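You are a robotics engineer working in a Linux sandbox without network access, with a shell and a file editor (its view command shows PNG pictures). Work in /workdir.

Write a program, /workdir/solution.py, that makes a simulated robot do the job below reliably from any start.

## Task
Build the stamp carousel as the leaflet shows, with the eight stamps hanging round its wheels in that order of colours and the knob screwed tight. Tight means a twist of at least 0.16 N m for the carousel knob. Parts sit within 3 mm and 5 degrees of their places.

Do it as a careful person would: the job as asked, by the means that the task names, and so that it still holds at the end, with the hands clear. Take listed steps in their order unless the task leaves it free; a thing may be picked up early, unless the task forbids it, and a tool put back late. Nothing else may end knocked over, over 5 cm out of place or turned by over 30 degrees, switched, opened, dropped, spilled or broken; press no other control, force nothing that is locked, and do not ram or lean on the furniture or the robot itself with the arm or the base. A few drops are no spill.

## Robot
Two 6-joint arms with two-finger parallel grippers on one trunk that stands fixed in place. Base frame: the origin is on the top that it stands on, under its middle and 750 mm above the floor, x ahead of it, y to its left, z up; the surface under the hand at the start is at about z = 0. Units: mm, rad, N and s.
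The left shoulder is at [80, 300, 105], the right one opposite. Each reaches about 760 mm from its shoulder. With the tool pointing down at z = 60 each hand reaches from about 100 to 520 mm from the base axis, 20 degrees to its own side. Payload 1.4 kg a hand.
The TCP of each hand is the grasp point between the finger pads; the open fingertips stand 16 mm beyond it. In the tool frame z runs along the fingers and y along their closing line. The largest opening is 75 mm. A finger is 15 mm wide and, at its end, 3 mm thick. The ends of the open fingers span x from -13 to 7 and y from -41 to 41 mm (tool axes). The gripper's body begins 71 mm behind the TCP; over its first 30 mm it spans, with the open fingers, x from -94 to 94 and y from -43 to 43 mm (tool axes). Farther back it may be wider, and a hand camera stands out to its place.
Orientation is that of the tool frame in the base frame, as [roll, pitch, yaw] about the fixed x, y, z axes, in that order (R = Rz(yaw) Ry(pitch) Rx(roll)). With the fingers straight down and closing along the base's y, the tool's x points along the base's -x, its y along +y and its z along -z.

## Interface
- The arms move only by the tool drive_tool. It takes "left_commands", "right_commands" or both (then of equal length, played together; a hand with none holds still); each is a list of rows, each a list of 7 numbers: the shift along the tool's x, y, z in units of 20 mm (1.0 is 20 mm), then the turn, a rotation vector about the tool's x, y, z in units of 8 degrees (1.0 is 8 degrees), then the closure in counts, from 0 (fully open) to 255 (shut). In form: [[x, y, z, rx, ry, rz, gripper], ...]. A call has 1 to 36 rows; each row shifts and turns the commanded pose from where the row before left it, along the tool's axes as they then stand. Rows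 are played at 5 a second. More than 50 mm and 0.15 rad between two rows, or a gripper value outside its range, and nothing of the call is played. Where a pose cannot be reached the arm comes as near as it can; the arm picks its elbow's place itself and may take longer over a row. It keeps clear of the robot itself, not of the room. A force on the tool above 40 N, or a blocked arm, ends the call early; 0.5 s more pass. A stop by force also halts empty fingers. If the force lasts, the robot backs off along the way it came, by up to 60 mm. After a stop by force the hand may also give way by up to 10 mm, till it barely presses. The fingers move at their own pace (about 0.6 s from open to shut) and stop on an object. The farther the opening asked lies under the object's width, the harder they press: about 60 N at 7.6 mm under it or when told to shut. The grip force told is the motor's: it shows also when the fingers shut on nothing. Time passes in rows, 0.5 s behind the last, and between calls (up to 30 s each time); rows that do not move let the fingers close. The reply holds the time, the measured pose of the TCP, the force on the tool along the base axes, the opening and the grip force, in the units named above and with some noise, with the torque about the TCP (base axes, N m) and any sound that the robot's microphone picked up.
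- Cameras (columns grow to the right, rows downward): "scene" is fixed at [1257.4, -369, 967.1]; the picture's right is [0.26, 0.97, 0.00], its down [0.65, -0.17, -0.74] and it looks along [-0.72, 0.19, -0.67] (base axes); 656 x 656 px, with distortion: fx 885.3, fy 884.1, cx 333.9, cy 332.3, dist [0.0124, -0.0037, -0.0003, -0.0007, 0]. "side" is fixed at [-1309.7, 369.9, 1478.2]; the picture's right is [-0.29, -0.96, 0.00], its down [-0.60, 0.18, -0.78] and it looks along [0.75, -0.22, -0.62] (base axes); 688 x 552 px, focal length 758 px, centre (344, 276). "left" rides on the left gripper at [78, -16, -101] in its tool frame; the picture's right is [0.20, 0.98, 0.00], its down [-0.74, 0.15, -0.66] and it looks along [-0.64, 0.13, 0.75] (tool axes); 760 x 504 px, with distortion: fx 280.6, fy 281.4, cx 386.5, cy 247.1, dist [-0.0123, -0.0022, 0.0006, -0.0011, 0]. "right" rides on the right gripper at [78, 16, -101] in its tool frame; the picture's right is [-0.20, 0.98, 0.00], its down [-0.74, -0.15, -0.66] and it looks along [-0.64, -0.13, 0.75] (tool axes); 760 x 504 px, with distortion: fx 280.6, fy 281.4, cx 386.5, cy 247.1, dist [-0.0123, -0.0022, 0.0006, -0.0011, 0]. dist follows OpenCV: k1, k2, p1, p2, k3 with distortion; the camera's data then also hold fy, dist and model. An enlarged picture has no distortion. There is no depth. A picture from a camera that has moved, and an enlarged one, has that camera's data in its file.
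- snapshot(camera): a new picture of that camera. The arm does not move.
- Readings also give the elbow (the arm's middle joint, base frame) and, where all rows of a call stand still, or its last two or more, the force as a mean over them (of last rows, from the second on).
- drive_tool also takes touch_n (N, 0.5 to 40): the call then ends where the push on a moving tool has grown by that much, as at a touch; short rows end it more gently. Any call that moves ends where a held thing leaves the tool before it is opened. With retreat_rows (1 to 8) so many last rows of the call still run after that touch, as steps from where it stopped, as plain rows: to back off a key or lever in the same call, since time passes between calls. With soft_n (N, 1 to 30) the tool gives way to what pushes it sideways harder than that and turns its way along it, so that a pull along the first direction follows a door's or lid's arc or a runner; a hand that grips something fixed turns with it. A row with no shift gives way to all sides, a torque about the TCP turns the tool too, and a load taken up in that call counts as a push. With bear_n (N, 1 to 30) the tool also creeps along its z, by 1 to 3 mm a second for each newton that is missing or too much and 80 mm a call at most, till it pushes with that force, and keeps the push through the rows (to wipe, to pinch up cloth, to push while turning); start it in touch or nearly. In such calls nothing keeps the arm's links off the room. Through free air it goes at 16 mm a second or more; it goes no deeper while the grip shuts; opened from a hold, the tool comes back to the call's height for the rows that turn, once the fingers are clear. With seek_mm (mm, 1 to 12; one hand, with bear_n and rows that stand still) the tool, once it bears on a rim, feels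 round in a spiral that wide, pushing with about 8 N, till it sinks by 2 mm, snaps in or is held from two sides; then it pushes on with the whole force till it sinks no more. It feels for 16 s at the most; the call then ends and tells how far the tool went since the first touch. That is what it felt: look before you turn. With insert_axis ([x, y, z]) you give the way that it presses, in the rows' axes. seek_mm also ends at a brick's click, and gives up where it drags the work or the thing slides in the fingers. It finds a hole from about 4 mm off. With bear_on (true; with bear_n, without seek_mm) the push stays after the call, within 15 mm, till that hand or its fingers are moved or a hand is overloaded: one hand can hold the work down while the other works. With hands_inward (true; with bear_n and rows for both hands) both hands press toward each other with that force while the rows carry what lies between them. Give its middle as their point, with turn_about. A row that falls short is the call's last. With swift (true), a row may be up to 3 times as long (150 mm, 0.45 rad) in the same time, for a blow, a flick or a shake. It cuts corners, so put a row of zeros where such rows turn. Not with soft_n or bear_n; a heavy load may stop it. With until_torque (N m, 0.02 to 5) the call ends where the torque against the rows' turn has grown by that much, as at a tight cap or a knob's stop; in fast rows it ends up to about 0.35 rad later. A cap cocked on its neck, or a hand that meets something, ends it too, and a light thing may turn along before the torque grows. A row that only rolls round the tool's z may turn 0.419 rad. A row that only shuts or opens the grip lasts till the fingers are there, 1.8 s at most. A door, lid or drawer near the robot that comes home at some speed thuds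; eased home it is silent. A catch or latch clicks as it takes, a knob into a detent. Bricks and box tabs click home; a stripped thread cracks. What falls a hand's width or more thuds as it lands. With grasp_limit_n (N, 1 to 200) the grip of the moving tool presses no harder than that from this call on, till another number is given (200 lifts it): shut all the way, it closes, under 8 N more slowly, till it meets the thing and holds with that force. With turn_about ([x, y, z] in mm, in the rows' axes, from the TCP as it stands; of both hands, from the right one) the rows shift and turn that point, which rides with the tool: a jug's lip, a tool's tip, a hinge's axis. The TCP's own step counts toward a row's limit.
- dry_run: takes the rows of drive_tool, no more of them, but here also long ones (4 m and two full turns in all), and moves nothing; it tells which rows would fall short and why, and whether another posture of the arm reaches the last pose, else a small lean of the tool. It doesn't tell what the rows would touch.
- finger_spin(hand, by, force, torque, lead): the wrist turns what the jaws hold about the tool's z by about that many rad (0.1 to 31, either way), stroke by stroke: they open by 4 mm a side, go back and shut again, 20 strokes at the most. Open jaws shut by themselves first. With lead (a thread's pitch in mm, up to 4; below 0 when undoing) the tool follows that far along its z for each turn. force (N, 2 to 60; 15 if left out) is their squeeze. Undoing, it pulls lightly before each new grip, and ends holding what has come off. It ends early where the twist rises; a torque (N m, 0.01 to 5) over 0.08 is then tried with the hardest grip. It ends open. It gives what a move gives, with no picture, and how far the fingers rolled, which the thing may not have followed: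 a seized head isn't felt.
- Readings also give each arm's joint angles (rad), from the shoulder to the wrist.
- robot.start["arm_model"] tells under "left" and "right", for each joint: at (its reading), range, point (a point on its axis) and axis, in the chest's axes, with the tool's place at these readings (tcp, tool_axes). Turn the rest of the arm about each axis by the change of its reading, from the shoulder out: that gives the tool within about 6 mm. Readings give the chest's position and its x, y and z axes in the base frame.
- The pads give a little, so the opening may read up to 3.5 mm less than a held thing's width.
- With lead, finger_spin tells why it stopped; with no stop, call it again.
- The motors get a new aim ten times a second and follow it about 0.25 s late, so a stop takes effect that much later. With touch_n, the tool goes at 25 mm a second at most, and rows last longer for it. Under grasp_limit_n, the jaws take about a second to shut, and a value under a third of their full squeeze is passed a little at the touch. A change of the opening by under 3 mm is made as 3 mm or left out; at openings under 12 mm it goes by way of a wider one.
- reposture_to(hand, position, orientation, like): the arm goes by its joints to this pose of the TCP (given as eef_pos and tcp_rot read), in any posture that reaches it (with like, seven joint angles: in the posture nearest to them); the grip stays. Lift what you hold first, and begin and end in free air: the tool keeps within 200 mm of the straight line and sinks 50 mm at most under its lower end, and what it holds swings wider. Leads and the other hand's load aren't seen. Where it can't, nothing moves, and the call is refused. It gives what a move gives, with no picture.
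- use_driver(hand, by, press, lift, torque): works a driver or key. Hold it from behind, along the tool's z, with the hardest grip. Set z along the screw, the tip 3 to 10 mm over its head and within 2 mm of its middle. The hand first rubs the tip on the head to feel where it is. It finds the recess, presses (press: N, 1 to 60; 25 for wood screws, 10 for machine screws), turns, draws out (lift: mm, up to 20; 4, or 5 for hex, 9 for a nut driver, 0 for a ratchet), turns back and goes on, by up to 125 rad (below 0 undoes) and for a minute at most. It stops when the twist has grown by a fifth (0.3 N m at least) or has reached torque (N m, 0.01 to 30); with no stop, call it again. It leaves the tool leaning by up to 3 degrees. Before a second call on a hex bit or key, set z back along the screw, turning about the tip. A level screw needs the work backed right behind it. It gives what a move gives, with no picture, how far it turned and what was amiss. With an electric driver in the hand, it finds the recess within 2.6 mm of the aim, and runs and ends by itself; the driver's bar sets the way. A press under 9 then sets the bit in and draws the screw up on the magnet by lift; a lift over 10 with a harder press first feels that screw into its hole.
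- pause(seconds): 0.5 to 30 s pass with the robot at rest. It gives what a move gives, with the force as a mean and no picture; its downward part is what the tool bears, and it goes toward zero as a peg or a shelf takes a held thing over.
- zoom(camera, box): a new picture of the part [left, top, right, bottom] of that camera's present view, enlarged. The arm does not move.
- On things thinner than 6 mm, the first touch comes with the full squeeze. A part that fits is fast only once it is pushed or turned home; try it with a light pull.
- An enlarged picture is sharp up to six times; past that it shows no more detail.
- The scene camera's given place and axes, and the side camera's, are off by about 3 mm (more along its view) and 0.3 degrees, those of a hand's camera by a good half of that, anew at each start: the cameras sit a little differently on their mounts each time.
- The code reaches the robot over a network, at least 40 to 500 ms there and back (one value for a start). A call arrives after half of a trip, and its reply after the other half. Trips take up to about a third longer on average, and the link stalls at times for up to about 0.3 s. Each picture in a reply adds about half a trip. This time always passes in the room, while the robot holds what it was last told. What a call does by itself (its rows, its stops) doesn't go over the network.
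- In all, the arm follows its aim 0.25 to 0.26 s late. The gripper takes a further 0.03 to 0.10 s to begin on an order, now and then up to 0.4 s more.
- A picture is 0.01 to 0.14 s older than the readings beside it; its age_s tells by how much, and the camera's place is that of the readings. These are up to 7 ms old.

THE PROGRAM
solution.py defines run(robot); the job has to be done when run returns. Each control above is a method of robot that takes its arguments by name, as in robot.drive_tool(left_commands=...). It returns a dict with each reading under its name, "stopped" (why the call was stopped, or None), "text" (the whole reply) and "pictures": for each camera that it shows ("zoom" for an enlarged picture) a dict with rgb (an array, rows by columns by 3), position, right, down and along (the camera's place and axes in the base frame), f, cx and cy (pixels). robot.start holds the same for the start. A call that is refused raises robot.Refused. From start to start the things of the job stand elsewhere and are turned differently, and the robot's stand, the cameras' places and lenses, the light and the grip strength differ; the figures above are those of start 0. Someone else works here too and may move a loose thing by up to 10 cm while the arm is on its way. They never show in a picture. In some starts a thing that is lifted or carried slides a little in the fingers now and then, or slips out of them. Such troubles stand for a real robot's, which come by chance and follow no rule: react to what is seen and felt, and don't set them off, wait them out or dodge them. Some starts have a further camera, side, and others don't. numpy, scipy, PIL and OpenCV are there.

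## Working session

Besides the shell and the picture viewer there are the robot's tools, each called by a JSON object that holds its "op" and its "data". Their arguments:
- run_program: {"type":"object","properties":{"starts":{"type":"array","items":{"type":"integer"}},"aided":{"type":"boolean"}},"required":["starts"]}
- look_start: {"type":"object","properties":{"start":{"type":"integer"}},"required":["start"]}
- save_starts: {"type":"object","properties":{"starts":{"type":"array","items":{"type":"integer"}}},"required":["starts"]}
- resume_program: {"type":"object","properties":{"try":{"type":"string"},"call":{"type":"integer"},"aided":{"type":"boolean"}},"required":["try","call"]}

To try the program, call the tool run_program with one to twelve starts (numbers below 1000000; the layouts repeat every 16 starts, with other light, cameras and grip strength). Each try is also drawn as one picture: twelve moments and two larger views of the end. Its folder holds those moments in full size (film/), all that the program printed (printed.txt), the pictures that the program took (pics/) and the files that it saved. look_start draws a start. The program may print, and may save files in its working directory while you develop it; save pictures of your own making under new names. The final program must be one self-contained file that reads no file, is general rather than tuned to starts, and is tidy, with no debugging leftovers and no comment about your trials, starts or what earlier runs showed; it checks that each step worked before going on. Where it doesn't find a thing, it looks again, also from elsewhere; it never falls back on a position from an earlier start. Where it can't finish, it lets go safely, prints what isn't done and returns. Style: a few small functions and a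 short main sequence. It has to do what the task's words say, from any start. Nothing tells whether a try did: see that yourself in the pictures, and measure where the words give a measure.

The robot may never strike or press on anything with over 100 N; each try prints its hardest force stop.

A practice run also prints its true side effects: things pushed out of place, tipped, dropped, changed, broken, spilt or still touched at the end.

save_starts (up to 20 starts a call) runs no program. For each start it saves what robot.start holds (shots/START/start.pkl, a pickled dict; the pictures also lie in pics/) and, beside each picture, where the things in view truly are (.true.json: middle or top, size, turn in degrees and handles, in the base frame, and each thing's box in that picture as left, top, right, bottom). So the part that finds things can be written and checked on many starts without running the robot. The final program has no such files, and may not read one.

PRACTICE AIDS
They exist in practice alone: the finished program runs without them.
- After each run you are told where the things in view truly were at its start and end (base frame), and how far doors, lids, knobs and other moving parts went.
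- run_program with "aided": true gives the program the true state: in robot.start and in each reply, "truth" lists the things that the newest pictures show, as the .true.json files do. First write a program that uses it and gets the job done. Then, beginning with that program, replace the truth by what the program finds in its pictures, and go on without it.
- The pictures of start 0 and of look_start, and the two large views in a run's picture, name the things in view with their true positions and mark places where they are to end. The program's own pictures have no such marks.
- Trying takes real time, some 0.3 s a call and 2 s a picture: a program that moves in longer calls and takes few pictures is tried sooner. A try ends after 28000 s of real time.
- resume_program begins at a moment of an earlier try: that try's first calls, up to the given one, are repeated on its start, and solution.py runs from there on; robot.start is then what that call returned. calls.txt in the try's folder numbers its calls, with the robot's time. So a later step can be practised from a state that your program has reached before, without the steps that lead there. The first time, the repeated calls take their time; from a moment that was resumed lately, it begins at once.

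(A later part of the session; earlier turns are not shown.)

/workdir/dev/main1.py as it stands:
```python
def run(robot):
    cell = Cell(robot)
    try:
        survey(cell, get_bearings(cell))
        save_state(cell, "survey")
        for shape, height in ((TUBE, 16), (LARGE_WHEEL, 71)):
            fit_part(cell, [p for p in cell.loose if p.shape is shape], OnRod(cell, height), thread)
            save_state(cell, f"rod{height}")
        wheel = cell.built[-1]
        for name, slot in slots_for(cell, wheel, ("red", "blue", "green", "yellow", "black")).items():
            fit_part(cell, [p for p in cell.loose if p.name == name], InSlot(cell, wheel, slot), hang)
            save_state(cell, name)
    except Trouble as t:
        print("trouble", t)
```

```bash
cd /workdir && wc -l src/*.py dev/main1.py && ls runs | tail -5 && ls runs/013_start3 runs/013_start3/dbg && cat runs/013_start3/debug.txt
```

```text
   84 src/10_geometry.py
   93 src/20_body.py
  140 src/30_shapes.py
  187 src/40_vision.py
  155 src/45_find.py
  127 src/50_arm.py
   29 src/55_calibrate.py
  261 src/60_plan.py
  185 src/70_see.py
  178 src/80_act.py
   50 src/99_debug.py
   14 dev/main1.py
 1503 total
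012_start500
012_start726
012_start839
012_start952
013_start3
runs/013_start3:
calls.txt
dbg
debug.txt
film
film.png
pics
printed.txt
solution.py
state_survey.pkl

runs/013_start3/dbg:
001_first_sight.jpg
002_first_sight.jpg
003_bearings.jpg
004_bearings.jpg
005_bearings.jpg
006_bearings.jpg
007_bearings.jpg
008_bearings.jpg
009_bearings.jpg
010_bearings.jpg
011_survey.jpg
012_survey.jpg
013_survey.jpg
014_survey.jpg
015_survey.jpg
016_survey.jpg
017_survey.jpg
018_survey.jpg
019_spot.jpg
020_spot.jpg
021_spot.jpg
022_load.jpg
023_register.jpg
024_measure.jpg
025_measure.jpg
026_register.jpg
027_measure.jpg
028_measure.jpg
029_register.jpg
030_measure.jpg
031_measure.jpg
032_register.jpg
033_measure.jpg
034_measure.jpg
035_register.jpg
036_measure.jpg
037_measure.jpg
038_register.jpg
039_measure.jpg
040_measure.jpg
first sight [np.float64(0.7077255720074724), np.float64(0.889763779527559)]
calibrated [333.01 -40.15] [0.18] [ 0.    0.3  -0.2   0.06 -0.    0.  ] [-0.    0.24 -0.23 -3.42 -1.28  1.24]
route right 1 99.85
calibrated [331.27 -41.16] [0.62 0.59] [ 0.    0.3  -0.2   0.06  0.   -0.  ] [-0.    0.1  -0.24 -3.06 -1.52  1.56]
route right 1 76.55
calibrated [338.62 -45.19] [0.76 0.63 0.39] [ 0.    0.3  -0.2   0.06  0.   -0.  ] [-0.    0.25 -0.23 -3.48 -0.1   3.44]
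route right 1 49.43
calibrated [339.79 -46.84] [0.87 0.55 0.41 0.41] [ 0.    0.3  -0.2   0.06  0.   -0.  ] [-0.    0.2  -0.27 -3.27 -0.03  3.8 ]
route right 1 53.38
calibrated [339.83 -46.44] [0.96 0.43 0.45 0.35 0.81] [ 0.    0.3  -0.2   0.06  0.   -0.  ] [-0.    0.32 -0.3  -3.33 -0.02  3.74]
route right 1 85.29
route left 1 97.18
calibrated [342.81 -51.93] [1.02 0.36 0.41 0.28 0.85 0.55] [-0.1   0.2  -0.25  3.04 -0.12  0.21] [-0.13  0.26 -0.29 -3.27  0.03  3.83]
route left 1 54.6
calibrated [341.76 -51.18] [1.01 0.37 0.39 0.29 0.84 1.55 1.45] [-0.05  0.39 -0.31  2.83  0.31  0.73] [-0.09  0.27 -0.3  -3.27  0.02  3.82]
route left 1 46.18
calibrated [339.62 -51.29] [1.01 0.36 0.44 0.32 0.81 2.7  1.52 2.04] [ 0.04  0.55 -0.38  2.83  0.56  0.77] [-0.02  0.26 -0.32 -3.23  0.    3.82]
route left 1 49.48
calibrated [339.95 -51.27] [1.01 0.36 0.43 0.31 0.82 2.99 1.2  2.34 1.34] [ 0.03  0.63 -0.37  2.75  0.52  0.68] [-0.04  0.26 -0.32 -3.24  0.    3.82]
route left 1 88.55
route left 1 72.89
route left 1 68.58
route left 1 57.49
route left 1 49.94
route left 1 59.74
route right 1 68.15
route right 1 75.47
route right 1 67.46
route right 1 56.04
route right 1 68.11
calibrated [339.54 -51.41] [1.11 0.4  0.79 0.45 0.82 2.61 0.67 2.87 1.1  0.93 1.19] [-0.    1.   -0.46  2.77  0.62  0.76] [-0.05  0.09 -0.35 -3.05  0.03  3.77]
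candidates 22.0 (0, np.float64(11.0)) [0.86 0.2  0.27 0.26 0.12 0.17]
candidates 22.0 (0, np.float64(11.0)) [0.63 0.12 0.19 0.1  0.1  0.11]
candidates 69.0 (0, np.float64(34.5)) [0.94 0.81 0.85 0.91 0.81 0.85 0.86 0.82 0.46 0.36 0.39 0.33 0.24]
candidates 55.0 (0, np.float64(27.5)) [0.98 0.98 0.34 0.15 0.2  0.27 0.14]
candidates 24.0 (0, np.float64(12.0)) [0.96 0.29 0.32 0.28 0.35 0.27]
found 22.0 [251.63 149.88  16.02] [ 0. -0.  1.] 0.86
found 22.0 [ 600.95 -134.73   16.41] [-0.  0.  1.] 0.63
found yellow [ 60.11 143.52  37.91] [0. 0. 1.] 0.94
found black [161.21  88.19  42.67] [-0.  0.  1.] 0.91
found green [ 460.51 -324.16   38.31] [0. 0. 1.] 0.86
found blue [170.59 -28.25  41.35] [-0. -0.  1.] 0.85
found red [ 456.25 -231.36   40.23] [ 0. -0.  1.] 0.85
found orange [219.    20.84  39.91] [-0.  0.  1.] 0.82
found purple [ 660.9  -236.43   38.23] [ 0. -0.  1.] 0.81
found white [ 411.17 -277.89   38.81] [0.   0.01 1.  ] 0.81
found 55.0 [139.57   7.21  35.13] [0. 0. 1.] 0.98
found 55.0 [ 533.34 -344.05   31.14] [ 0. -0.  1.] 0.98
found 24.0 [ 599.03 -283.38   15.55] [ 0. -0.  1.] 0.96
=== state survey time 58.6 81.6 real 84
plan  14.57 left 55.0
route left 1 47.2
spot left 0.86 [ 1.49 -0.29  7.36] in hand [ 9.7  -1.4  96.02]
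  crept 2 2 [-0.5   0.59  0.28]
spot left 0.98 [-1.94 -1.02 -0.19] in hand [13.17 -3.95 50.56]
  crept 6 6 [ 0.15 -0.33 -0.42]
spot left 0.91 [-0.13 -0.5  -0.05] in hand [13.56 -1.96 18.68]
  crept 1 4 [0.34 0.13 0.49]
gripped left 16.8 18 21.9 off [-1.16 -0.1   0.05]
load left 0.96 [-0.35 -1.27 -0.92] [-0.15 -0.12  0.24]
route left 2 38.08
register left 0.93 [1.76 3.3  4.67] [0.07 0.03]
  second 0.92 [-1.47 -3.01 -9.03] held 0.71 [ 0.88 -0.14 -2.1 ] [-0.12 -5.26  0.21]
over the rod [-3.83  2.12 18.45] [-2.29  3.68]
  crept 3 8 [-0.24 -0.26  0.95]
register left 0.92 [-0.64  0.98 -0.05] [-0.06 -0.06]
  second 0.92 [-1.09 -4.13 -8.86] held 0.7 [ 0.17 -0.09 -0.25] [-0.02 -0.68 -0.06]
over the rod [ 2.09 -0.42 12.31] [0.03 0.75]
  crept 3 8 [-0.16  0.1  -2.1 ]
register left 0.96 [-0.73 -0.29  0.35] [-0.07 -0.07]
  second 0.9 [-0.37 -4.03 -9.25] held 0.69 [-0.02 -0.07  0.01] [ 0.   -0.16 -0.11]
over the rod [ 1.95 -0.04  6.02] [0.29 0.49]
  crept 1 6 [-0.58 -0.57  0.8 ]
register left 0.92 [-0.65 -0.41  0.07] [-0.06 -0.05]
  second 0.89 [ 0.37 -3.48 -9.42] held 0.7 [ 0.08 -0.02 -0.06] [ 0.03  0.34 -0.18]
over the rod [1.83 1.61 0.8 ] [ 0.67 -0.23]
  crept 1 4 [0.28 0.1  0.4 ]
register left 0.96 [-0.75 -0.23  0.25] [-0.05 -0.05]
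  second 0.9 [ 1.14 -3.23 -9.73] held 0.68 [ 0.1  -0.01 -0.09] [-0.03 -0.05 -0.  ]
over the rod [1.28 0.89 1.33] [ 0.48 -0.29]
  crept 1 6 [ 0.41  0.42 -1.3 ]
  crept 2 2 [-0.28  0.32 -2.1 ]
entered [-0.14  1.58 -8.8 ] [-0.5, 0.5, 3.8]
register left 0.9 [ 0.33 -0.33  0.  ] [-0.09 -0.04]
  second 0.88 [ 0.77 -3.09 -9.84] held 0.69 [-1.33  0.39  2.81] [ 0.09  6.81 -0.81]
on the rod [  1.16  -0.83 -10.82]
stopped left stopped in row 32 (left hand): the arm was blocked; the commanded pose is now the measured one [ 0.24  6.89  5.07 18.23 -1.63  1.36] time: 160.3
left_eef_pos: [366.8, -104.1, 227.1]
left_tcp_rot: [2.733, 1.426, 1.702]
left_ft_force: [-2.3, 2.9, 1.2]
left_ft_torque: [0.04, 0.07, 0.02]
left_finger_gap: 16.3
left_gripper_force: 21.6
left_joint angles: [0.881, 0.049, 0.0, 2.028, -0.372, 1.426, -0.079]
left_elbow: [81.1, 274.9, 368.9]
right_eef_pos: [162.9, -204.8, 259.4]
right_tcp_rot: [3.129, 0.669, -2.412]
right_ft_force: [0.3, -1.0, 0.3]
right_ft_torque: [0.02, 0.0, -0.01]
right_finger_gap: 75.0
right_gripper_force: 0.0
right_joint angles: [0.737, -0.733, 0.0, 1.782, 1.426, 1.562, 0.005]
right_elbow: [-55.9, -405.0, 301.1]
left joints allow a turn about the tool's z of: [1.92, -2.094]
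chest position: [0.1, 0.0, 104.9]
chest axes: [[1.0, 0.0, 0.0], [0.0, 1.0, 0.0], [0.0, 0.0, 1.0]]
stops so far: 1
stopped in row 32 (left hand): the arm was blocked; the commanded pose is now the measured one
```

```bash
cd /workdir && cat src/10_geometry.py src/20_body.py src/30_shapes.py
```

```text
"""Builds the stamp carousel with two arms, guided by their hand cameras.

Lengths are in mm, angles in rad; a pose is a 4 x 4 matrix in the base frame.
"""
from copy import copy
from dataclasses import dataclass
from itertools import product

import cv2
import numpy as np
from numpy.linalg import inv, norm
from scipy.ndimage import gaussian_filter1d, maximum_filter
from scipy.optimize import least_squares, linear_sum_assignment
from scipy.spatial import ConvexHull
from scipy.spatial.distance import cdist

DEG = np.pi / 180
X, Y, Z = np.eye(3)


class Trouble(Exception):
    """A step did not work; it may be tried again."""


# ---------------------------------------------------------------- geometry

def rot(vector):
    return cv2.Rodrigues(np.asarray(vector, float))[0]


def rotvec(matrix):
    return cv2.Rodrigues(np.ascontiguousarray(matrix))[0].ravel()


def unit(v):
    return v / norm(v, axis=-1, keepdims=True)


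def frame(R=np.eye(3), p=(0, 0, 0)):
    T = np.eye(4)
    T[:3, :3], T[:3, 3] = R, p
    return T


def apply(T, points):
    return np.asarray(points) @ T[:3, :3].T + T[:3, 3]


def shifted(T, by):
    return frame(T[:3, :3], T[:3, 3] + by)


def twist(x, centre):
    """The motion that turns by x[3:] about centre and shifts by x[:3]."""
    R = rot(x[3:])
    return frame(R, centre + x[:3] - R @ centre)


def spun(T, angle):
    """The pose turned about its own z."""
    return T @ frame(rot(angle * Z))


def backed(T, way):
    """The pose drawn back along its own z."""
    return shifted(T, -way * T[:3, 2])


def between(A, B, t):
    R = rot(t * rotvec(B[:3, :3] @ A[:3, :3].T)) @ A[:3, :3]
    return frame(R, A[:3, 3] + t * (B[:3, 3] - A[:3, 3]))


def bearing(v):
    return np.arctan2(v[1], v[0])


def level(angle):
    return np.array([np.cos(angle), np.sin(angle), 0])


def tool(p, heading, tilt):
    """Tool pose with a level closing line and the fingers tilted from straight down toward heading."""
    return frame(rot(heading * Z) @ rot((np.pi - tilt) * Y), p)
# ---------------------------------------------------------------- the robot's body

SIDES = {"left": 1, "right": -1}
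LOW = np.array([-2.58, -1.536, 0.035, -1.536, -1.536, -2.059])
HIGH = np.array([2.58, 2.059, 3.054, 1.536, 1.536, 2.059])
UPPER_ARM, FOREARM, WRIST_LINK = 264, np.array([245, 0, 60]), 74
WRIST_TO_TCP = np.array([44, 0, 166.3])
FLANGE = rot(np.pi / 2 * Y)


def shoulder_axis(side):
    return np.array([60.0, 300 * side, 105])


def forward(side, q):
    """Tool pose and the places of shoulder, elbow, both wrist joints and the wrist motor."""
    yaw = rot(q[0] * Z)
    pitches = [yaw @ rot(a * Y) for a in np.cumsum(q[1:4]) - [0, np.pi / 2, np.pi / 2]]
    shoulder = shoulder_axis(side) + 20 * yaw[:, 0]
    elbow = shoulder + UPPER_ARM * pitches[0][:, 2]
    wrist = elbow + pitches[1] @ FOREARM
    knuckle = wrist + WRIST_LINK * pitches[2][:, 0]
    R = pitches[2] @ rot(-q[4] * Z) @ rot(q[5] * X) @ FLANGE
    return frame(R, knuckle + R @ WRIST_TO_TCP), [shoulder, elbow, wrist, knuckle, knuckle + 68 * pitches[2][:, 2]]


def inverse(side, T):
    """Joint angles for a tool pose, limits aside; None where the arm is too short."""
    knuckle = T[:3, 3] - T[:3, :3] @ WRIST_TO_TCP - shoulder_axis(side)
    yaw = bearing(knuckle)
    M = rot(-yaw * Z) @ T[:3, :3] @ FLANGE.T
    pitch = (np.arctan2(-M[2, 0], M[0, 0]) + 2) % (2 * np.pi) - 2
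    out = norm(knuckle[:2]) - 20 - WRIST_LINK * np.cos(pitch)
    up = knuckle[2] + WRIST_LINK * np.sin(pitch)
    fore = norm(FOREARM)
    cosine = (out ** 2 + up ** 2 - UPPER_ARM ** 2 - fore ** 2) / (2 * UPPER_ARM * fore)
    if abs(cosine) > 1:
        return None
    bend = np.arccos(cosine)
    shoulder = np.arctan2(out, up) - np.arctan2(fore * np.sin(bend), UPPER_ARM + fore * cosine)
    elbow = bend + np.arctan2(FOREARM[2], FOREARM[0])
    return np.array([yaw, shoulder, elbow, pitch - shoulder - elbow + np.pi / 2,
                     -np.arcsin(np.clip(M[1, 0], -1, 1)), np.arctan2(-M[1, 2], M[1, 1])])


def finger_balls():
    """One finger as balls [x, y, z, radius] in the tool frame, y counted from its pad."""
    rows = [(14, 3.5, -7), (8, 4, -12), (1, 4.5, -19), (-7, 5.5, -26), (-15, 7, -33),
            (-24, 12, -41), (-36, 17, -60), (-50, 23, -94), (-69, 23, -94)]
    return np.array([[x, t / 2, z, t / 2] for z, t, far in rows
                     for x in np.linspace(7 - t / 2, far + t / 2, int((7 - far - t) / max(5, t)) + 2)])


FINGER = finger_balls()
PALM = np.array([[x, y, -79, 15] for x in (-8, -26, -44, -62, -79) for y in (-28, -10, 10, 28)]
                + [[-44, 0, z, 32] for z in (-110, -140, -170)] + [[-82, 0, -104, 22]])


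def hand_balls(side, gap):
    finger = FINGER + [0, gap / 2, 0, 0]
    camera = [[x, -side * (x + 44) / 8, -112, 8] for x in range(-5, 70, 12)] + [[85, -17.5 * side, -109, 18]]
    return np.vstack([finger, finger * [1, -1, 1, 1], PALM, camera])


def link_balls(joints):
    shoulder, elbow, wrist, knuckle, motor = joints
    t = np.linspace(0, 1, 7)[:, None]
    centres = np.vstack([shoulder + t[4:] * (elbow - shoulder), elbow + t[1:] * (wrist - elbow), knuckle, motor])
    return np.c_[centres, [40, 40, 50, 50, 45, 42, 40, 38, 40, 40, 48]]


def placed(T, balls):
    return np.c_[apply(T, balls[:, :3]), balls[:, 3]]


def cylinder(T, radius, bottom, top):
    """A cylinder along the z of pose T, as [centre, axis, radius, half length]."""
    return [*apply(T, [0, 0, (bottom + top) / 2]), *T[:3, 2], radius, (top - bottom) / 2]


STANDS = np.array([cylinder(frame(), 47, 0, 55), cylinder(frame(), 38, 55, 115),
                   cylinder(frame(p=(-10, 0, 0)), 32, 115, 900)]
                  + [cylinder(frame(p=(60, y, 0)), r, 0, top) for y in (300, -300) for r, top in ((40, 60), (52, 140))])


def gaps_to(balls, cylinders):
    """Distance from each ball to each cylinder, negative where they overlap."""
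    offset = balls[:, None, :3] - cylinders[:, :3]
    along = (offset * cylinders[:, 3:6]).sum(2)
    radial = np.sqrt(np.maximum((offset ** 2).sum(2) - along ** 2, 0)) - cylinders[:, 6]
    axial = abs(along) - cylinders[:, 7]
    inside = np.minimum(np.maximum(radial, axial), 0)
    return np.hypot(np.maximum(radial, 0), np.maximum(axial, 0)) + inside - balls[:, 3:]
# ---------------------------------------------------------------- the parts

class Shape:
    """A solid of revolution about z, given by its profile [radius, height] from the bottom up."""

    def __init__(self, profile, solids, holds=(), rings=(), rests=(), slots=0):
        self.profile = np.array(profile, float)
        self.solids = solids        # cylinders (radius, bottom, top) that enclose it
        self.holds = holds          # (height, width, place on the pads): to fit it, and to hand it over
        self.rings = rings          # further circles that show: bores and changes of colour
        self.radius, self.height = self.profile.max(0)
        self.rests = [(0, self.height / 2), *rests]     # (tilt, height of its middle) at rest
        self.slots = slots
        self.sketches = {}

    def hides(self, points, eye):
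        """Which points the shape hides from the eye, both in its own frame."""
        far = norm(points, axis=1).max(initial=0) + self.radius
        samples = points[:, None] + unit(eye - points)[:, None] * np.geomspace(0.5, far, 40)[:, None]
        heights = self.profile[:, 1] + 1e-4 * np.arange(len(self.profile))
        walls = [np.interp(samples[..., 2] + d, heights, self.profile[:, 0], left=0, right=0) for d in (-0.05, 0.05)]
        return (norm(samples[..., :2], axis=2) + 0.06 < np.minimum(*walls)).any(1)

    def contour(self, eye, step, with_slots=True):
        """Points and tangents of the edges seen from the eye."""
        corners = np.vstack([[0, 0], self.profile, [0, self.height]])
        walls, azimuth, distance = np.diff(corners, axis=0), bearing(eye), norm(eye[:2])
        with_slots = with_slots and self.slots
        edges = [self.slotted_rim(step)] if with_slots else []
        for i, (r, h) in enumerate([*self.profile, *self.rings]):
            a = np.linspace(0, 2 * np.pi, int(np.clip(2 * np.pi * r / step, 8, 120)), endpoint=False)
            if i < len(self.profile):
                facing = [dh * (distance * np.cos(a) - r) > dr * (eye[2] - h) for dr, dh in walls[i:i + 2]]
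                a = a[facing[0] != facing[1]]
            if with_slots and r == self.radius:
                a = a[(abs(np.sin((a + azimuth) * self.slots / 2)) * 2 * r / self.slots > 11) & (h == 0)]
            c, s = np.cos(a + azimuth), np.sin(a + azimuth)
            edges.append((np.c_[r * c, r * s, h + 0 * a], np.c_[-s, c, 0 * a]))
        for (r, h), (dr, dh) in zip(corners, walls):
            cosine = (r + dr / dh * (eye[2] - h)) / (distance + 1e-6) if dh > 0 else 2
            if abs(cosine) < 1:
                n = int(np.clip(np.hypot(dr, dh) / step, 1, 60))
                for out in (level(azimuth + np.arccos(cosine)), level(azimuth - np.arccos(cosine))):
                    wall = out * dr + dh * Z
                    edges.append((out * r + h * Z + (np.arange(n)[:, None] + 0.5) / n * wall, np.tile(unit(wall), (n, 1))))
        points, tangents = (np.vstack(e) for e in zip(*edges))
        seen = ~self.hides(points, eye)
        return points[seen], tangents[seen]

    def slotted_rim(self, step):
        R = self.radius
        half = np.r_[R - 18 + 6.5 * np.exp(1j * np.linspace(np.pi, 0.93, 8)), R - 8 + 5.2j,
                     R * np.exp(1j * np.linspace(np.arcsin(10.25 / R), np.pi / self.slots, 14))]
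        length = np.r_[0, np.cumsum(abs(np.diff(half)) * np.where(np.arange(len(half) - 1) < 9, 1.8, 1))]
        u = np.arange(0.5, length[-1], max(step, 1.5))
        p = np.interp(u, length, half)
        t = np.interp(u + 0.01, length, half) - p
        turns = np.exp(2j * np.pi * np.arange(self.slots) / self.slots)[:, None]
        p, t = ((np.r_[w, w.conj()] * turns).ravel() for w in (p, t / abs(t)))
        return np.c_[p.real, p.imag, np.full(len(p), DISC)], np.c_[t.real, t.imag, np.zeros(len(t))]

    def sketch(self, eye):
        """A coarse contour about the shape's middle, kept for each angle of view."""
        polar = round(np.arccos(eye[2] / norm(eye)) / 0.07)
        if polar not in self.sketches:
            middle = self.height / 2 * Z
            points, tangents = self.contour(middle + rot(0.07 * polar * Y) @ (350 * Z), 3 + self.radius / 12, False)
            self.sketches[polar] = points - middle, tangents
        turn = rot(bearing(eye) * Z).T
        return [v @ turn for v in self.sketches[polar]]


def wheel_shape(radius, slots):
    return Shape([(radius, 0), (radius, DISC), (12, DISC), (12, 22)], [(radius, 0, DISC), (12, DISC, 22)],
                 [(17, 24, PAD)], rings=[(12, DISC), (4.3, 22)], slots=slots)


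PAD, PAD_CORNER = (0, 0, 8), (3, 0, 12)
DISC = 4
ROD_TOP = 182
FOOT = Shape([(60, 0), (60, 10), (4, 16), (4, 171), (2.8, 172), (2.8, 180.5), (2, ROD_TOP)],
             [(60, 0, 16), (4, 16, ROD_TOP)], rings=[(4, 16)])
TUBE = Shape([(9, 0), (9, 55)], [(9, 0, 55)], [(45, 18, PAD), (10, 18, (0, 0, 11))],
             rings=[(4.3, 0), (4.3, 55)], rests=[(90 * DEG, 9)])
LARGE_WHEEL, SMALL_WHEEL = wheel_shape(70, 5), wheel_shape(56, 3)
STAMP = Shape([(13, 0), (13, 2.2), (15, 2.2), (15, 15.2), (4.5, 19.3), (4.5, 44.7), (12, 51.7), (12, 64), (6.9, 69)],
              [(15, 0, 17), (4.5, 17, 48), (12, 48, 69)], [(59, 24, PAD), (9, 30, PAD)],
              rings=[(4.5, 44.7)], rests=[(93.5 * DEG, 13.8)])
KNOB = Shape([(7.8, 0), (7.8, 8.2), (14, 8.2), (14, 20.3), (8.5, 24)], [(7.8, 0, 8.2), (14, 8.2, 24)],
             [(16, 28, PAD), (2.5, 15.6, PAD_CORNER)], rests=[(180 * DEG, 12), (90 * DEG, 14)])
COLOURS = {"black": (0.39, 0.4, 0.36), "blue": (0.49, 0.81, 1.41), "green": (0.49, 1.4, 0.73), "orange": (1.89, 0.97, 0.31),
           "purple": (0.98, 0.68, 1.32), "red": (1.77, 0.52, 0.41), "white": (1.9, 1.83, 1.69), "yellow": (1.79, 1.46, 0.25)}


@dataclass(eq=False)
class Part:
    shape: Shape
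    pose: np.ndarray
    name: str = ""
    colour: np.ndarray = None
    score: float = 0

    def at(self, height):
        return self.pose[:3, 3] + height * self.pose[:3, 2]

    def middle(self):
        return self.at(self.shape.height / 2)

    def upright(self):
        return self.pose[2, 2] > 0.9

    def lying(self):
        return abs(self.pose[2, 2]) < 0.7

    def cylinders(self):
        return [cylinder(self.pose, *solid) for solid in self.shape.solids]

    def balls(self):
        """Balls that roughly fill it."""
        rows = []
        for radius, bottom, top in self.shape.solids:
            if radius > 20:
                rows += [[*(radius - 5) * level(a)[:2], top / 2, 5] for a in np.arange(24) * np.pi / 12]
            else:
                rows += [[0, 0, h, radius] for h in np.linspace(bottom + radius / 2, top - radius / 2, 4)]
        return placed(self.pose, np.array(rows))

    def moved(self, motion):
        return Part(self.shape, motion @ self.pose, self.name, self.colour, self.score)

    def turned(self, angle):
        return Part(self.shape, spun(self.pose, angle), self.name, self.colour, self.score)

    def flipped(self):
        return self.moved(twist(np.r_[0, 0, 0, np.pi * unit(np.cross(self.pose[:3, 2], Z + 0.01 * X))], self.middle()))

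    def box(self, margin):
        """The corners of a box round it."""
        r = self.shape.radius + margin
        return apply(self.pose, list(product((-r, r), (-r, r), (-margin, self.shape.height + margin))))
```

```bash
cd /workdir && cat src/40_vision.py src/45_find.py
```

```text
# ---------------------------------------------------------------- pictures

def camera_pose(picture):
    return frame(rot(rotvec(np.array([picture["right"], picture["down"], picture["along"]]).T)), picture["position"])


class View:
    """A picture with its camera; what the robot itself hides is masked."""

    def __init__(self, picture, pose, robot_balls):
        self.picture, self.rgb, self.pose = picture, picture["rgb"], pose
        self.f, self.centre = picture["f"], np.array([picture["cx"], picture["cy"]])
        self.size = np.array(self.rgb.shape[1::-1])
        self.image = np.sqrt(self.rgb.astype(np.float32) + 6) * 16
        self.fields, self.tones = {}, {}
        self.mask = ~self.silhouette([[*ball[:3], *unit(ball[:3] - self.eye()), ball[3], 0] for ball in robot_balls], 0.7)

    def silhouette(self, cylinders, margin=0):
        image = np.zeros(self.rgb.shape[:2], np.uint8)
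        circle = np.array([level(a) for a in np.arange(12) * np.pi / 6])
        for *values, radius, half in cylinders:
            centre, axis = np.reshape(values, (2, 3))
            across = unit(np.cross(axis, self.pose[:3, 1] + 0.01))
            rim = centre + (radius + margin) * circle @ [across, np.cross(axis, across), axis]
            ends = np.vstack([rim - (half + margin) * axis, rim + (half + margin) * axis])
            if self.depth(ends).min() > 15:
                cv2.fillConvexPoly(image, cv2.convexHull(self.px(ends).astype(np.int32)), 1)
        return image > 0

    def cover(self, cylinders):
        """Leaves what these cylinders hide out of all further searches."""
        self.mask, self.fields = self.mask & ~self.silhouette(cylinders, 1), {}

    def tone(self, shape):
        """For each pixel, from 0 to 1: whether it is wooden (for a stamp) or black (for the other parts)."""
        if not self.tones:
            smooth = cv2.blur(self.rgb, (3, 3)).astype(np.float32) + 4
            red, green, blue = np.moveaxis(smooth, 2, 0)
            grey = smooth.max(2)
            around = cv2.dilate(cv2.resize(grey, None, fx=1 / 12, fy=1 / 12, interpolation=cv2.INTER_AREA), np.ones((15, 15)))
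            around = cv2.resize(cv2.blur(around, (5, 5)), tuple(self.size))
            self.tones = {True: np.clip(5 * np.minimum(red - blue, 4 * (red - green)) / red - 0.4, 0, 1),
                          False: np.clip(2.8 - 4 * (2 * grey - smooth.min(2)) / around, 0, 1)}
        return self.tones[shape is STAMP]

    def tone_at(self, shape, points):
        x, y = np.moveaxis(self.px(points).clip(0, self.size - 1).astype(int), -1, 0)
        return self.tone(shape)[y, x]

    def eye(self):
        return self.pose[:3, 3]

    def depth(self, points):
        return (points - self.eye()) @ self.pose[:3, 2]

    def px(self, points):
        local = (np.asarray(points, float) - self.eye()) @ self.pose[:3, :3]
        return self.f * local[..., :2] / np.maximum(local[..., 2:], 1) + self.centre

    def sees(self, points):
        u = self.px(points)
        inside = ((u > 3) & (u < self.size - 4)).all(-1)
        u = np.where(inside[..., None], u, 0).astype(int)
        return inside & self.mask[u[..., 1], u[..., 0]]

    def normals(self, points, tangents):
        t = unit(self.px(points + 0.01 * tangents) - self.px(points) + 1e-12)
        return np.c_[t[:, 1], -t[:, 0]]

    def field(self, blur):
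        """The edges as complex numbers: strength up to 1, and twice their normal's angle."""
        if blur not in self.fields:
            smooth = cv2.GaussianBlur(self.image, (0, 0), 1.0)
            gx, gy = cv2.Sobel(smooth, -1, 1, 0) / 8, cv2.Sobel(smooth, -1, 0, 1) / 8
            xx, yy, xy = ((a * b).sum(2) for a, b in ((gx, gx), (gy, gy), (gx, gy)))
            z = np.dstack([xx - yy, 2 * xy]) * (self.mask / (xx + yy + 20))[..., None]
            z = cv2.GaussianBlur(z, (0, 0), blur) * max(1, blur / 1.5)
            z[[0, -1]] = z[:, [0, -1]] = 0
            self.fields[blur] = (z[..., 0] + 1j * z[..., 1]).astype(np.complex64).ravel()
        return self.fields[blur]

    def scores(self, points, tangents, shifts, blur):
        """How well a contour fits the edges, for each of many small shifts (of all its points, or of each)."""
        n = self.normals(points, tangents)
        K = (np.array([[self.f, 0, self.centre[0] + 0.5], [0, self.f, self.centre[1] + 0.5], [0, 0, 1]])
             @ self.pose[:3, :3].T).astype(np.float32)
        here, there = (points - self.eye()).astype(np.float32) @ K.T, shifts.astype(np.float32) @ K.T
        x, y, depth = (here[:, i] + there[..., i] for i in range(3))
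        x, y = (np.clip(u / np.maximum(depth, 1), 0, size - 1).astype(np.int32) for u, size in zip((x, y), self.size))
        wanted = ((n[:, 0] - 1j * n[:, 1]) ** 2).astype(np.complex64)
        return (self.field(blur).take(y * int(self.size[0]) + x) @ wanted).real / len(n)

    def outline(self, parts, in_front=(), step_px=4):
        """The parts' edges that neither they, the things in front nor the robot hide."""
        edges = []
        for part in parts:
            eye = apply(inv(part.pose), self.eye())
            points, tangents = part.shape.contour(eye, step_px * norm(eye) / self.f)
            points, tangents = apply(part.pose, points), tangents @ part.pose[:3, :3].T
            seen = self.sees(points)
            for other in [*parts, *in_front]:
                if other is not part and seen.any():
                    seen[seen] = ~self.hidden(points[seen], other)
            edges.append((points[seen], tangents[seen]))
        return [np.vstack(e) for e in zip(*edges)]

    def hidden(self, points, part):
        """Which points lie behind the part's cylinders."""
        local, eye = apply(inv(part.pose), points), apply(inv(part.pose), self.eye())
        ray = eye - local
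        nearest = -(local[:, :2] * ray[:, :2]).sum(1) / (ray[:, :2] ** 2).sum(1)
        behind = np.zeros(len(points), bool)
        for radius, *ends in part.shape.solids:
            enter, leave = np.sort([(h - local[:, 2]) / (ray[:, 2] + 1e-9) for h in ends], axis=0).clip(0.004, 1)
            t = nearest.clip(enter, leave)[:, None]
            behind |= (leave > enter) & (norm((local + t * ray)[:, :2], axis=1) < radius)
        return behind

    def edges(self, pixels, normals, reach):
        """For each pixel, the way along its normal to the likeliest edge, and that edge's weight."""
        way = np.arange(-reach - 3, reach + 3.01, 0.5)
        rows = []
        for aside in (-1.5, 0, 1.5):
            u = (pixels + aside * normals[:, ::-1] * [-1, 1])[:, None] + normals[:, None] * way[:, None]
            rows.append(cv2.remap(self.image, u.astype(np.float32), None, cv2.INTER_LINEAR, borderMode=cv2.BORDER_REPLICATE))
        slope = 2 * norm(gaussian_filter1d(sum(rows) / 3, 1.6, axis=1, order=1), axis=2)
        askew = norm(gaussian_filter1d(rows[2] - rows[0], 1.6, axis=1), axis=2)[:, 6:-6] / 2
        a, b, c, way = slope[:, 5:-7], slope[:, 6:-6], slope[:, 7:-5], way[6:-6]
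        merit = np.sqrt(b) * np.exp(-0.7 * (way / reach) ** 2) * ((b >= a) & (b >= c) & (b > 1.5) & (b > askew))
        best = np.arange(len(pixels)), merit.argmax(1)
        a, b, c = a[best], b[best], c[best]
        return way[best[1]] + 0.25 * (a - c) / np.minimum(a - 2 * b + c, -1e-6), (merit[best] > 0) * b ** 2 / (b ** 2 + 16)

    def colour(self, point, radius):
        x, y = self.px(point).clip(0, self.size - 1).astype(int)
        r = max(1, int(radius * self.f / max(self.depth(point), 30)))
        return np.median(self.rgb[max(y - r, 0):y + r + 1, max(x - r, 0):x + r + 1].reshape(-1, 3), axis=0)


def spread(sigma, axes=np.eye(3)):
    """Three shifts and three turns along the axes, as the columns of a matrix: how far a pose may be off."""
    return np.kron(np.eye(2), axes) * np.maximum(sigma, 1e-6)


def search(view, parts, centre, doubt, in_front=()):
    """The rough motion, within twice the doubt, that lays the parts' outline on the picture's edges."""
    motion, draws = np.eye(4), np.random.default_rng(0).uniform(-2, 2, (2500, 6))
    draws[0] = 0
    for blur, width in ((5, 1), (3, 0.35), (1.5, 0.12)):
        points, tangents = view.outline([p.moved(motion) for p in parts], in_front, 7)
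        if len(points) < 10:
            break
        x = width * draws @ doubt.T
        shifts = x[:, None, :3] + np.cross(x[:, None, 3:], points - centre)
        scores = view.scores(points, tangents, shifts, blur) - 0.002 * width ** 2 * (draws ** 2).sum(1)
        motion = twist(x[scores.argmax()], centre) @ motion
        centre = centre + x[scores.argmax(), :3]
    return motion


def align(views, parts, centre, doubt, in_front=(), start=np.eye(4)):
    """The motion that fits the parts' outline to the edges, and the share of the outline that fits."""
    x = np.r_[apply(start, centre) - centre, rotvec(start[:3, :3])]
    prior = inv(doubt).T @ inv(doubt)
    for reach in (5, 3, 2, 2):
        now, rows = [p.moved(twist(x, centre)) for p in parts], []
        for view in views:
            points, tangents = view.outline(now, in_front)
            if len(points):
                pixels, normals = view.px(points), view.normals(points, tangents)
                slack = 1 + 0.15 * view.f / norm(points - view.eye(), axis=1).mean()
                G = np.stack([((view.px(points + 0.01 * e) - pixels) * normals).sum(1) * 100 for e in (X, Y, Z)], 1) / slack
                way, weight = view.edges(pixels, normals, reach * slack)
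                rows.append(np.c_[G, np.cross(points - centre - x[:3], G), way / slack, weight])
        if sum(map(len, rows)) < 12:
            return start, 0
        rows = np.vstack(rows)
        J, way, weight, step = rows[:, :6], rows[:, 6], rows[:, 7], np.zeros(6)
        for scale in np.maximum(reach / np.array([1.5, 2, 3, 3]), 1.2):
            w = weight / (1 + ((way - J @ step) / scale) ** 2) ** 2
            step = np.linalg.solve(J.T @ (J * w[:, None]) + prior, J.T @ (w * way) - prior @ x)
        x = x + step
    return twist(x, centre), np.mean((abs(way - J @ step) < 1) & (weight > 0.2))


def match(view, parts, centre, doubt, in_front=()):
    return align([view], parts, centre, doubt, in_front, search(view, parts, centre, doubt, in_front))
# ---------------------------------------------------------------- finding things

STEP, TILE = 4, 15
GRID = np.stack(np.meshgrid(np.arange(-60, 780, STEP), np.arange(-570, 570, STEP), [4], indexing="ij"), -1)[:, :, 0]


def resting(shape, rest, place, yaw):
    """A part at rest on a surface at the place; yaw is where its top points if it lies."""
    R = rot(yaw * Z) @ rot(rest[0] * Y)
    return Part(shape, frame(R, place + rest[1] * Z - shape.height / 2 * R[:, 2]))


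def scan(view, shape, rest, blur=2.5):
    """For each place of GRID: how well the shape at rest fits there (NaN if out of view), and at which yaw."""
    lying = abs(np.sin(rest[0])) > 0.5
    yaws = np.arange(0, 180 if shape is TUBE else 360, 15) * DEG if lying else [0.0]
    middles = GRID + rest[1] * Z
    seen = view.sees(middles) & (norm(middles - view.eye(), axis=2) < 750)
    fits, turns = np.full(seen.shape, np.nan), np.zeros(seen.shape)
    for i, j in product(*(range(0, n, TILE) for n in seen.shape)):
        tile = np.s_[i:i + TILE, j:j + TILE]
        places = middles[tile][seen[tile]]
        if len(places):
            centre, scores = places.mean(0), []
            for yaw in yaws:
                R = rot(yaw * Z) @ rot(rest[0] * Y)
                points, tangents = shape.sketch((view.eye() - centre) @ R)
                scores.append(view.scores(centre + points @ R.T, tangents @ R.T, (places - centre)[:, None], blur))
            fits[tile][seen[tile]], turns[tile][seen[tile]] = np.max(scores, 0), np.take(yaws, np.argmax(scores, 0))
    tone = view.tone_at(shape, GRID + (10 if shape is FOOT else rest[1]) * Z)
    if shape is KNOB:
        tone *= 1 - np.mean([view.tone_at(shape, middles + 32 * level(a)) for a in np.arange(8) * np.pi / 4], 0)
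    return fits * (0.3 + 0.7 * maximum_filter(tone, 3)), turns


def peaks(fits, count):
    fits = np.nan_to_num(fits)
    cells = np.argwhere((fits == maximum_filter(fits, 7)) & (fits > 0.05))
    return sorted(map(tuple, cells), key=lambda c: -fits[c])[:count]


def fit(view, part, doubt, in_front=()):
    """The part moved onto its outline in the view, with the share of the outline that fits as its score."""
    motion, share = match(view, [part], part.middle(), doubt, in_front)
    found = part.moved(motion)
    found.score = share
    return found


def fit_foot(view, foot):
    """Fits the foot in a view whose camera may be off by several degrees."""
    for sigma in ([10, 10, 10, 0.05, 0.05, 0], [3, 3, 3, 0.02, 0.02, 0]):
        foot = fit(view, foot, spread(sigma))
    return foot


def find_foot(view):
    """The best fit of the foot anywhere in a view that is not calibrated yet."""
    told, guesses = view.pose, []
    for error in np.arange(-7.5, 8, 2.5) * DEG:
        view.pose = told @ frame(rot(error * X))
        fits = scan(view, FOOT, FOOT.rests[0], 3)[0]
        guesses += [(fits[c], resting(FOOT, FOOT.rests[0], GRID[c], 0).moved(told @ inv(view.pose))) for c in peaks(fits, 2)]
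    view.pose = told
    found = [fit_foot(view, foot) for _, foot in sorted(guesses, key=lambda g: -g[0])[:6]]
    for foot in found:
        foot.score *= looks_right(view, foot)
    return max(found, key=lambda foot: foot.score, default=None)


def looks_right(view, part):
    """From 0 to 1: whether the part has its tone and, if that is black, stands out from what is around it."""
    solid = part.cylinders()[-1:] if part.shape.slots else part.cylinders()[:1 if part.shape is FOOT else 2]
    inside, near, far = (view.silhouette(solid, margin) & view.mask for margin in (-2, 2, 6))
    share = [view.tone(part.shape)[region].sum() / (region.sum() + 1) for region in (inside, far & ~near)]
    return np.clip(0.3 + 1.4 * share[0] if part.shape is STAMP else 0.4 + share[0] - share[1], 0.3, 1)


def turned_to_fit(view, wheel):
    """The wheel turned so that its slots lie on the picture's."""
    yaws = np.arange(-180, 180, 2 * wheel.shape.slots) * DEG / wheel.shape.slots
    turned = [wheel.turned(yaw) for yaw in yaws]
    points, tangents = wheel.shape.slotted_rim(1.5)
    return max(turned, key=lambda w: view.scores(apply(w.pose, points), tangents @ w.pose[:3, :3].T, np.zeros((1, 1, 3)), 2))


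def fit_resting(view, guess, reach, in_front=()):
    """Fits a part that stands or lies on a level surface, and rates the fit."""
    lean = 0.07 if guess.lying() else 0.004
    part = fit(view, guess, spread([reach] * 3 + [lean, lean, 0], guess.pose[:3, :3]), in_front)
    if guess.shape.slots:
        part = fit(view, turned_to_fit(view, part), spread([1, 1, 1, 0.004, 0.004, 0.02]), in_front)
    in_sight = view.sees(part.at(np.linspace(0, part.shape.height, 7)[:, None])).mean()
    part.score *= looks_right(view, part) * min(1, in_sight + 0.3)
    return part


def guesses(views, shape, rest, count):
    """The likeliest places of a shape at this rest, as two views agree on them."""
    fits, turns = np.nan_to_num(np.array([scan(view, shape, rest) for view in views])).swapaxes(0, 1)
    agreed = cv2.GaussianBlur(np.sort(maximum_filter(fits, (1, 3, 3)), 0)[-2:].mean(0), (0, 0), 1)
    found = []
    for i, j in peaks(agreed, count):
        yaw = turns[fits[:, i, j].argmax(), i, j]
        ends = (0, np.pi) if 1 < rest[0] < 2 and shape is not TUBE else (0,)
        found += [resting(shape, rest, GRID[i, j], yaw + end) for end in ends]
    return found


def confirm(views, guess):
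    """The guess placed and rated by the nearest views that show it, and its fits in those that agree."""
    seeing = sorted((v for v in views if v.sees(guess.middle())), key=lambda v: norm(guess.middle() - v.eye()))
    fits = sorted(((fit_resting(v, guess, 4), v) for v in seeing[:4]), key=lambda pair: -pair[0].score)
    if not fits:
        return guess, []
    best = fits[0][0]
    score = 0.6 * best.score + 0.4 * (fits[1][0].score if len(fits) > 1 else 0.4)
    fits = [(part, view) for part, view in fits if part.score >= 0.7 * best.score]
    weights, places = [np.diag([0.01, 0.01, 1])], [guess.middle()]
    for part, view in fits:
        ray = unit(part.middle() - view.eye())
        weights.append(np.eye(3) - 0.97 * np.outer(ray, ray))
        places.append(part.middle())
    middle = np.linalg.solve(sum(weights), sum(w @ p for w, p in zip(weights, places)))
    colour = np.median([view.colour(part.at(59), 6) / (view.colour(part.at(30), 2).mean() + 1) for part, view in fits], axis=0)
    return Part(guess.shape, shifted(best.pose, middle - best.middle()), colour=colour, score=score), fits


def find_parts(views, shape, count):
    """Up to count parts of the shape, which are then covered in the views."""
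    found, doubtful = [], []

    def accept(candidates, least):
        for part, fits in sorted(candidates, key=lambda c: -c[0].score):
            if len(found) < count and part.score > least and all(norm(part.middle() - p.middle()) > 22 for p in found):
                found.append(part)
                for fitted, view in fits:
                    view.cover(fitted.cylinders())

    for rest in shape.rests:
        if len(found) < count:
            candidates = [confirm(views, g) for g in guesses(views, shape, rest, count - len(found) + 5)]
            debug("candidates", shape.height, rest, np.array([c[0].score for c in candidates]))  # DEBUG
            accept(candidates, 0.8)
            doubtful += candidates
    accept(doubtful, 0.6)
    return found


def name_stamps(stamps, names):
    """Gives each stamp the one of these colours that its head has, judged against its wooden neck."""
    misfit = np.log([s.colour + 0.05 for s in stamps])[:, None] - np.log([np.add(COLOURS[n], 0.05) for n in names])
    misfit -= 0.5 * misfit.mean(2, keepdims=True)
    for i, j in zip(*linear_sum_assignment((misfit ** 2).sum(2))):
        stamps[i].name = names[j]
```

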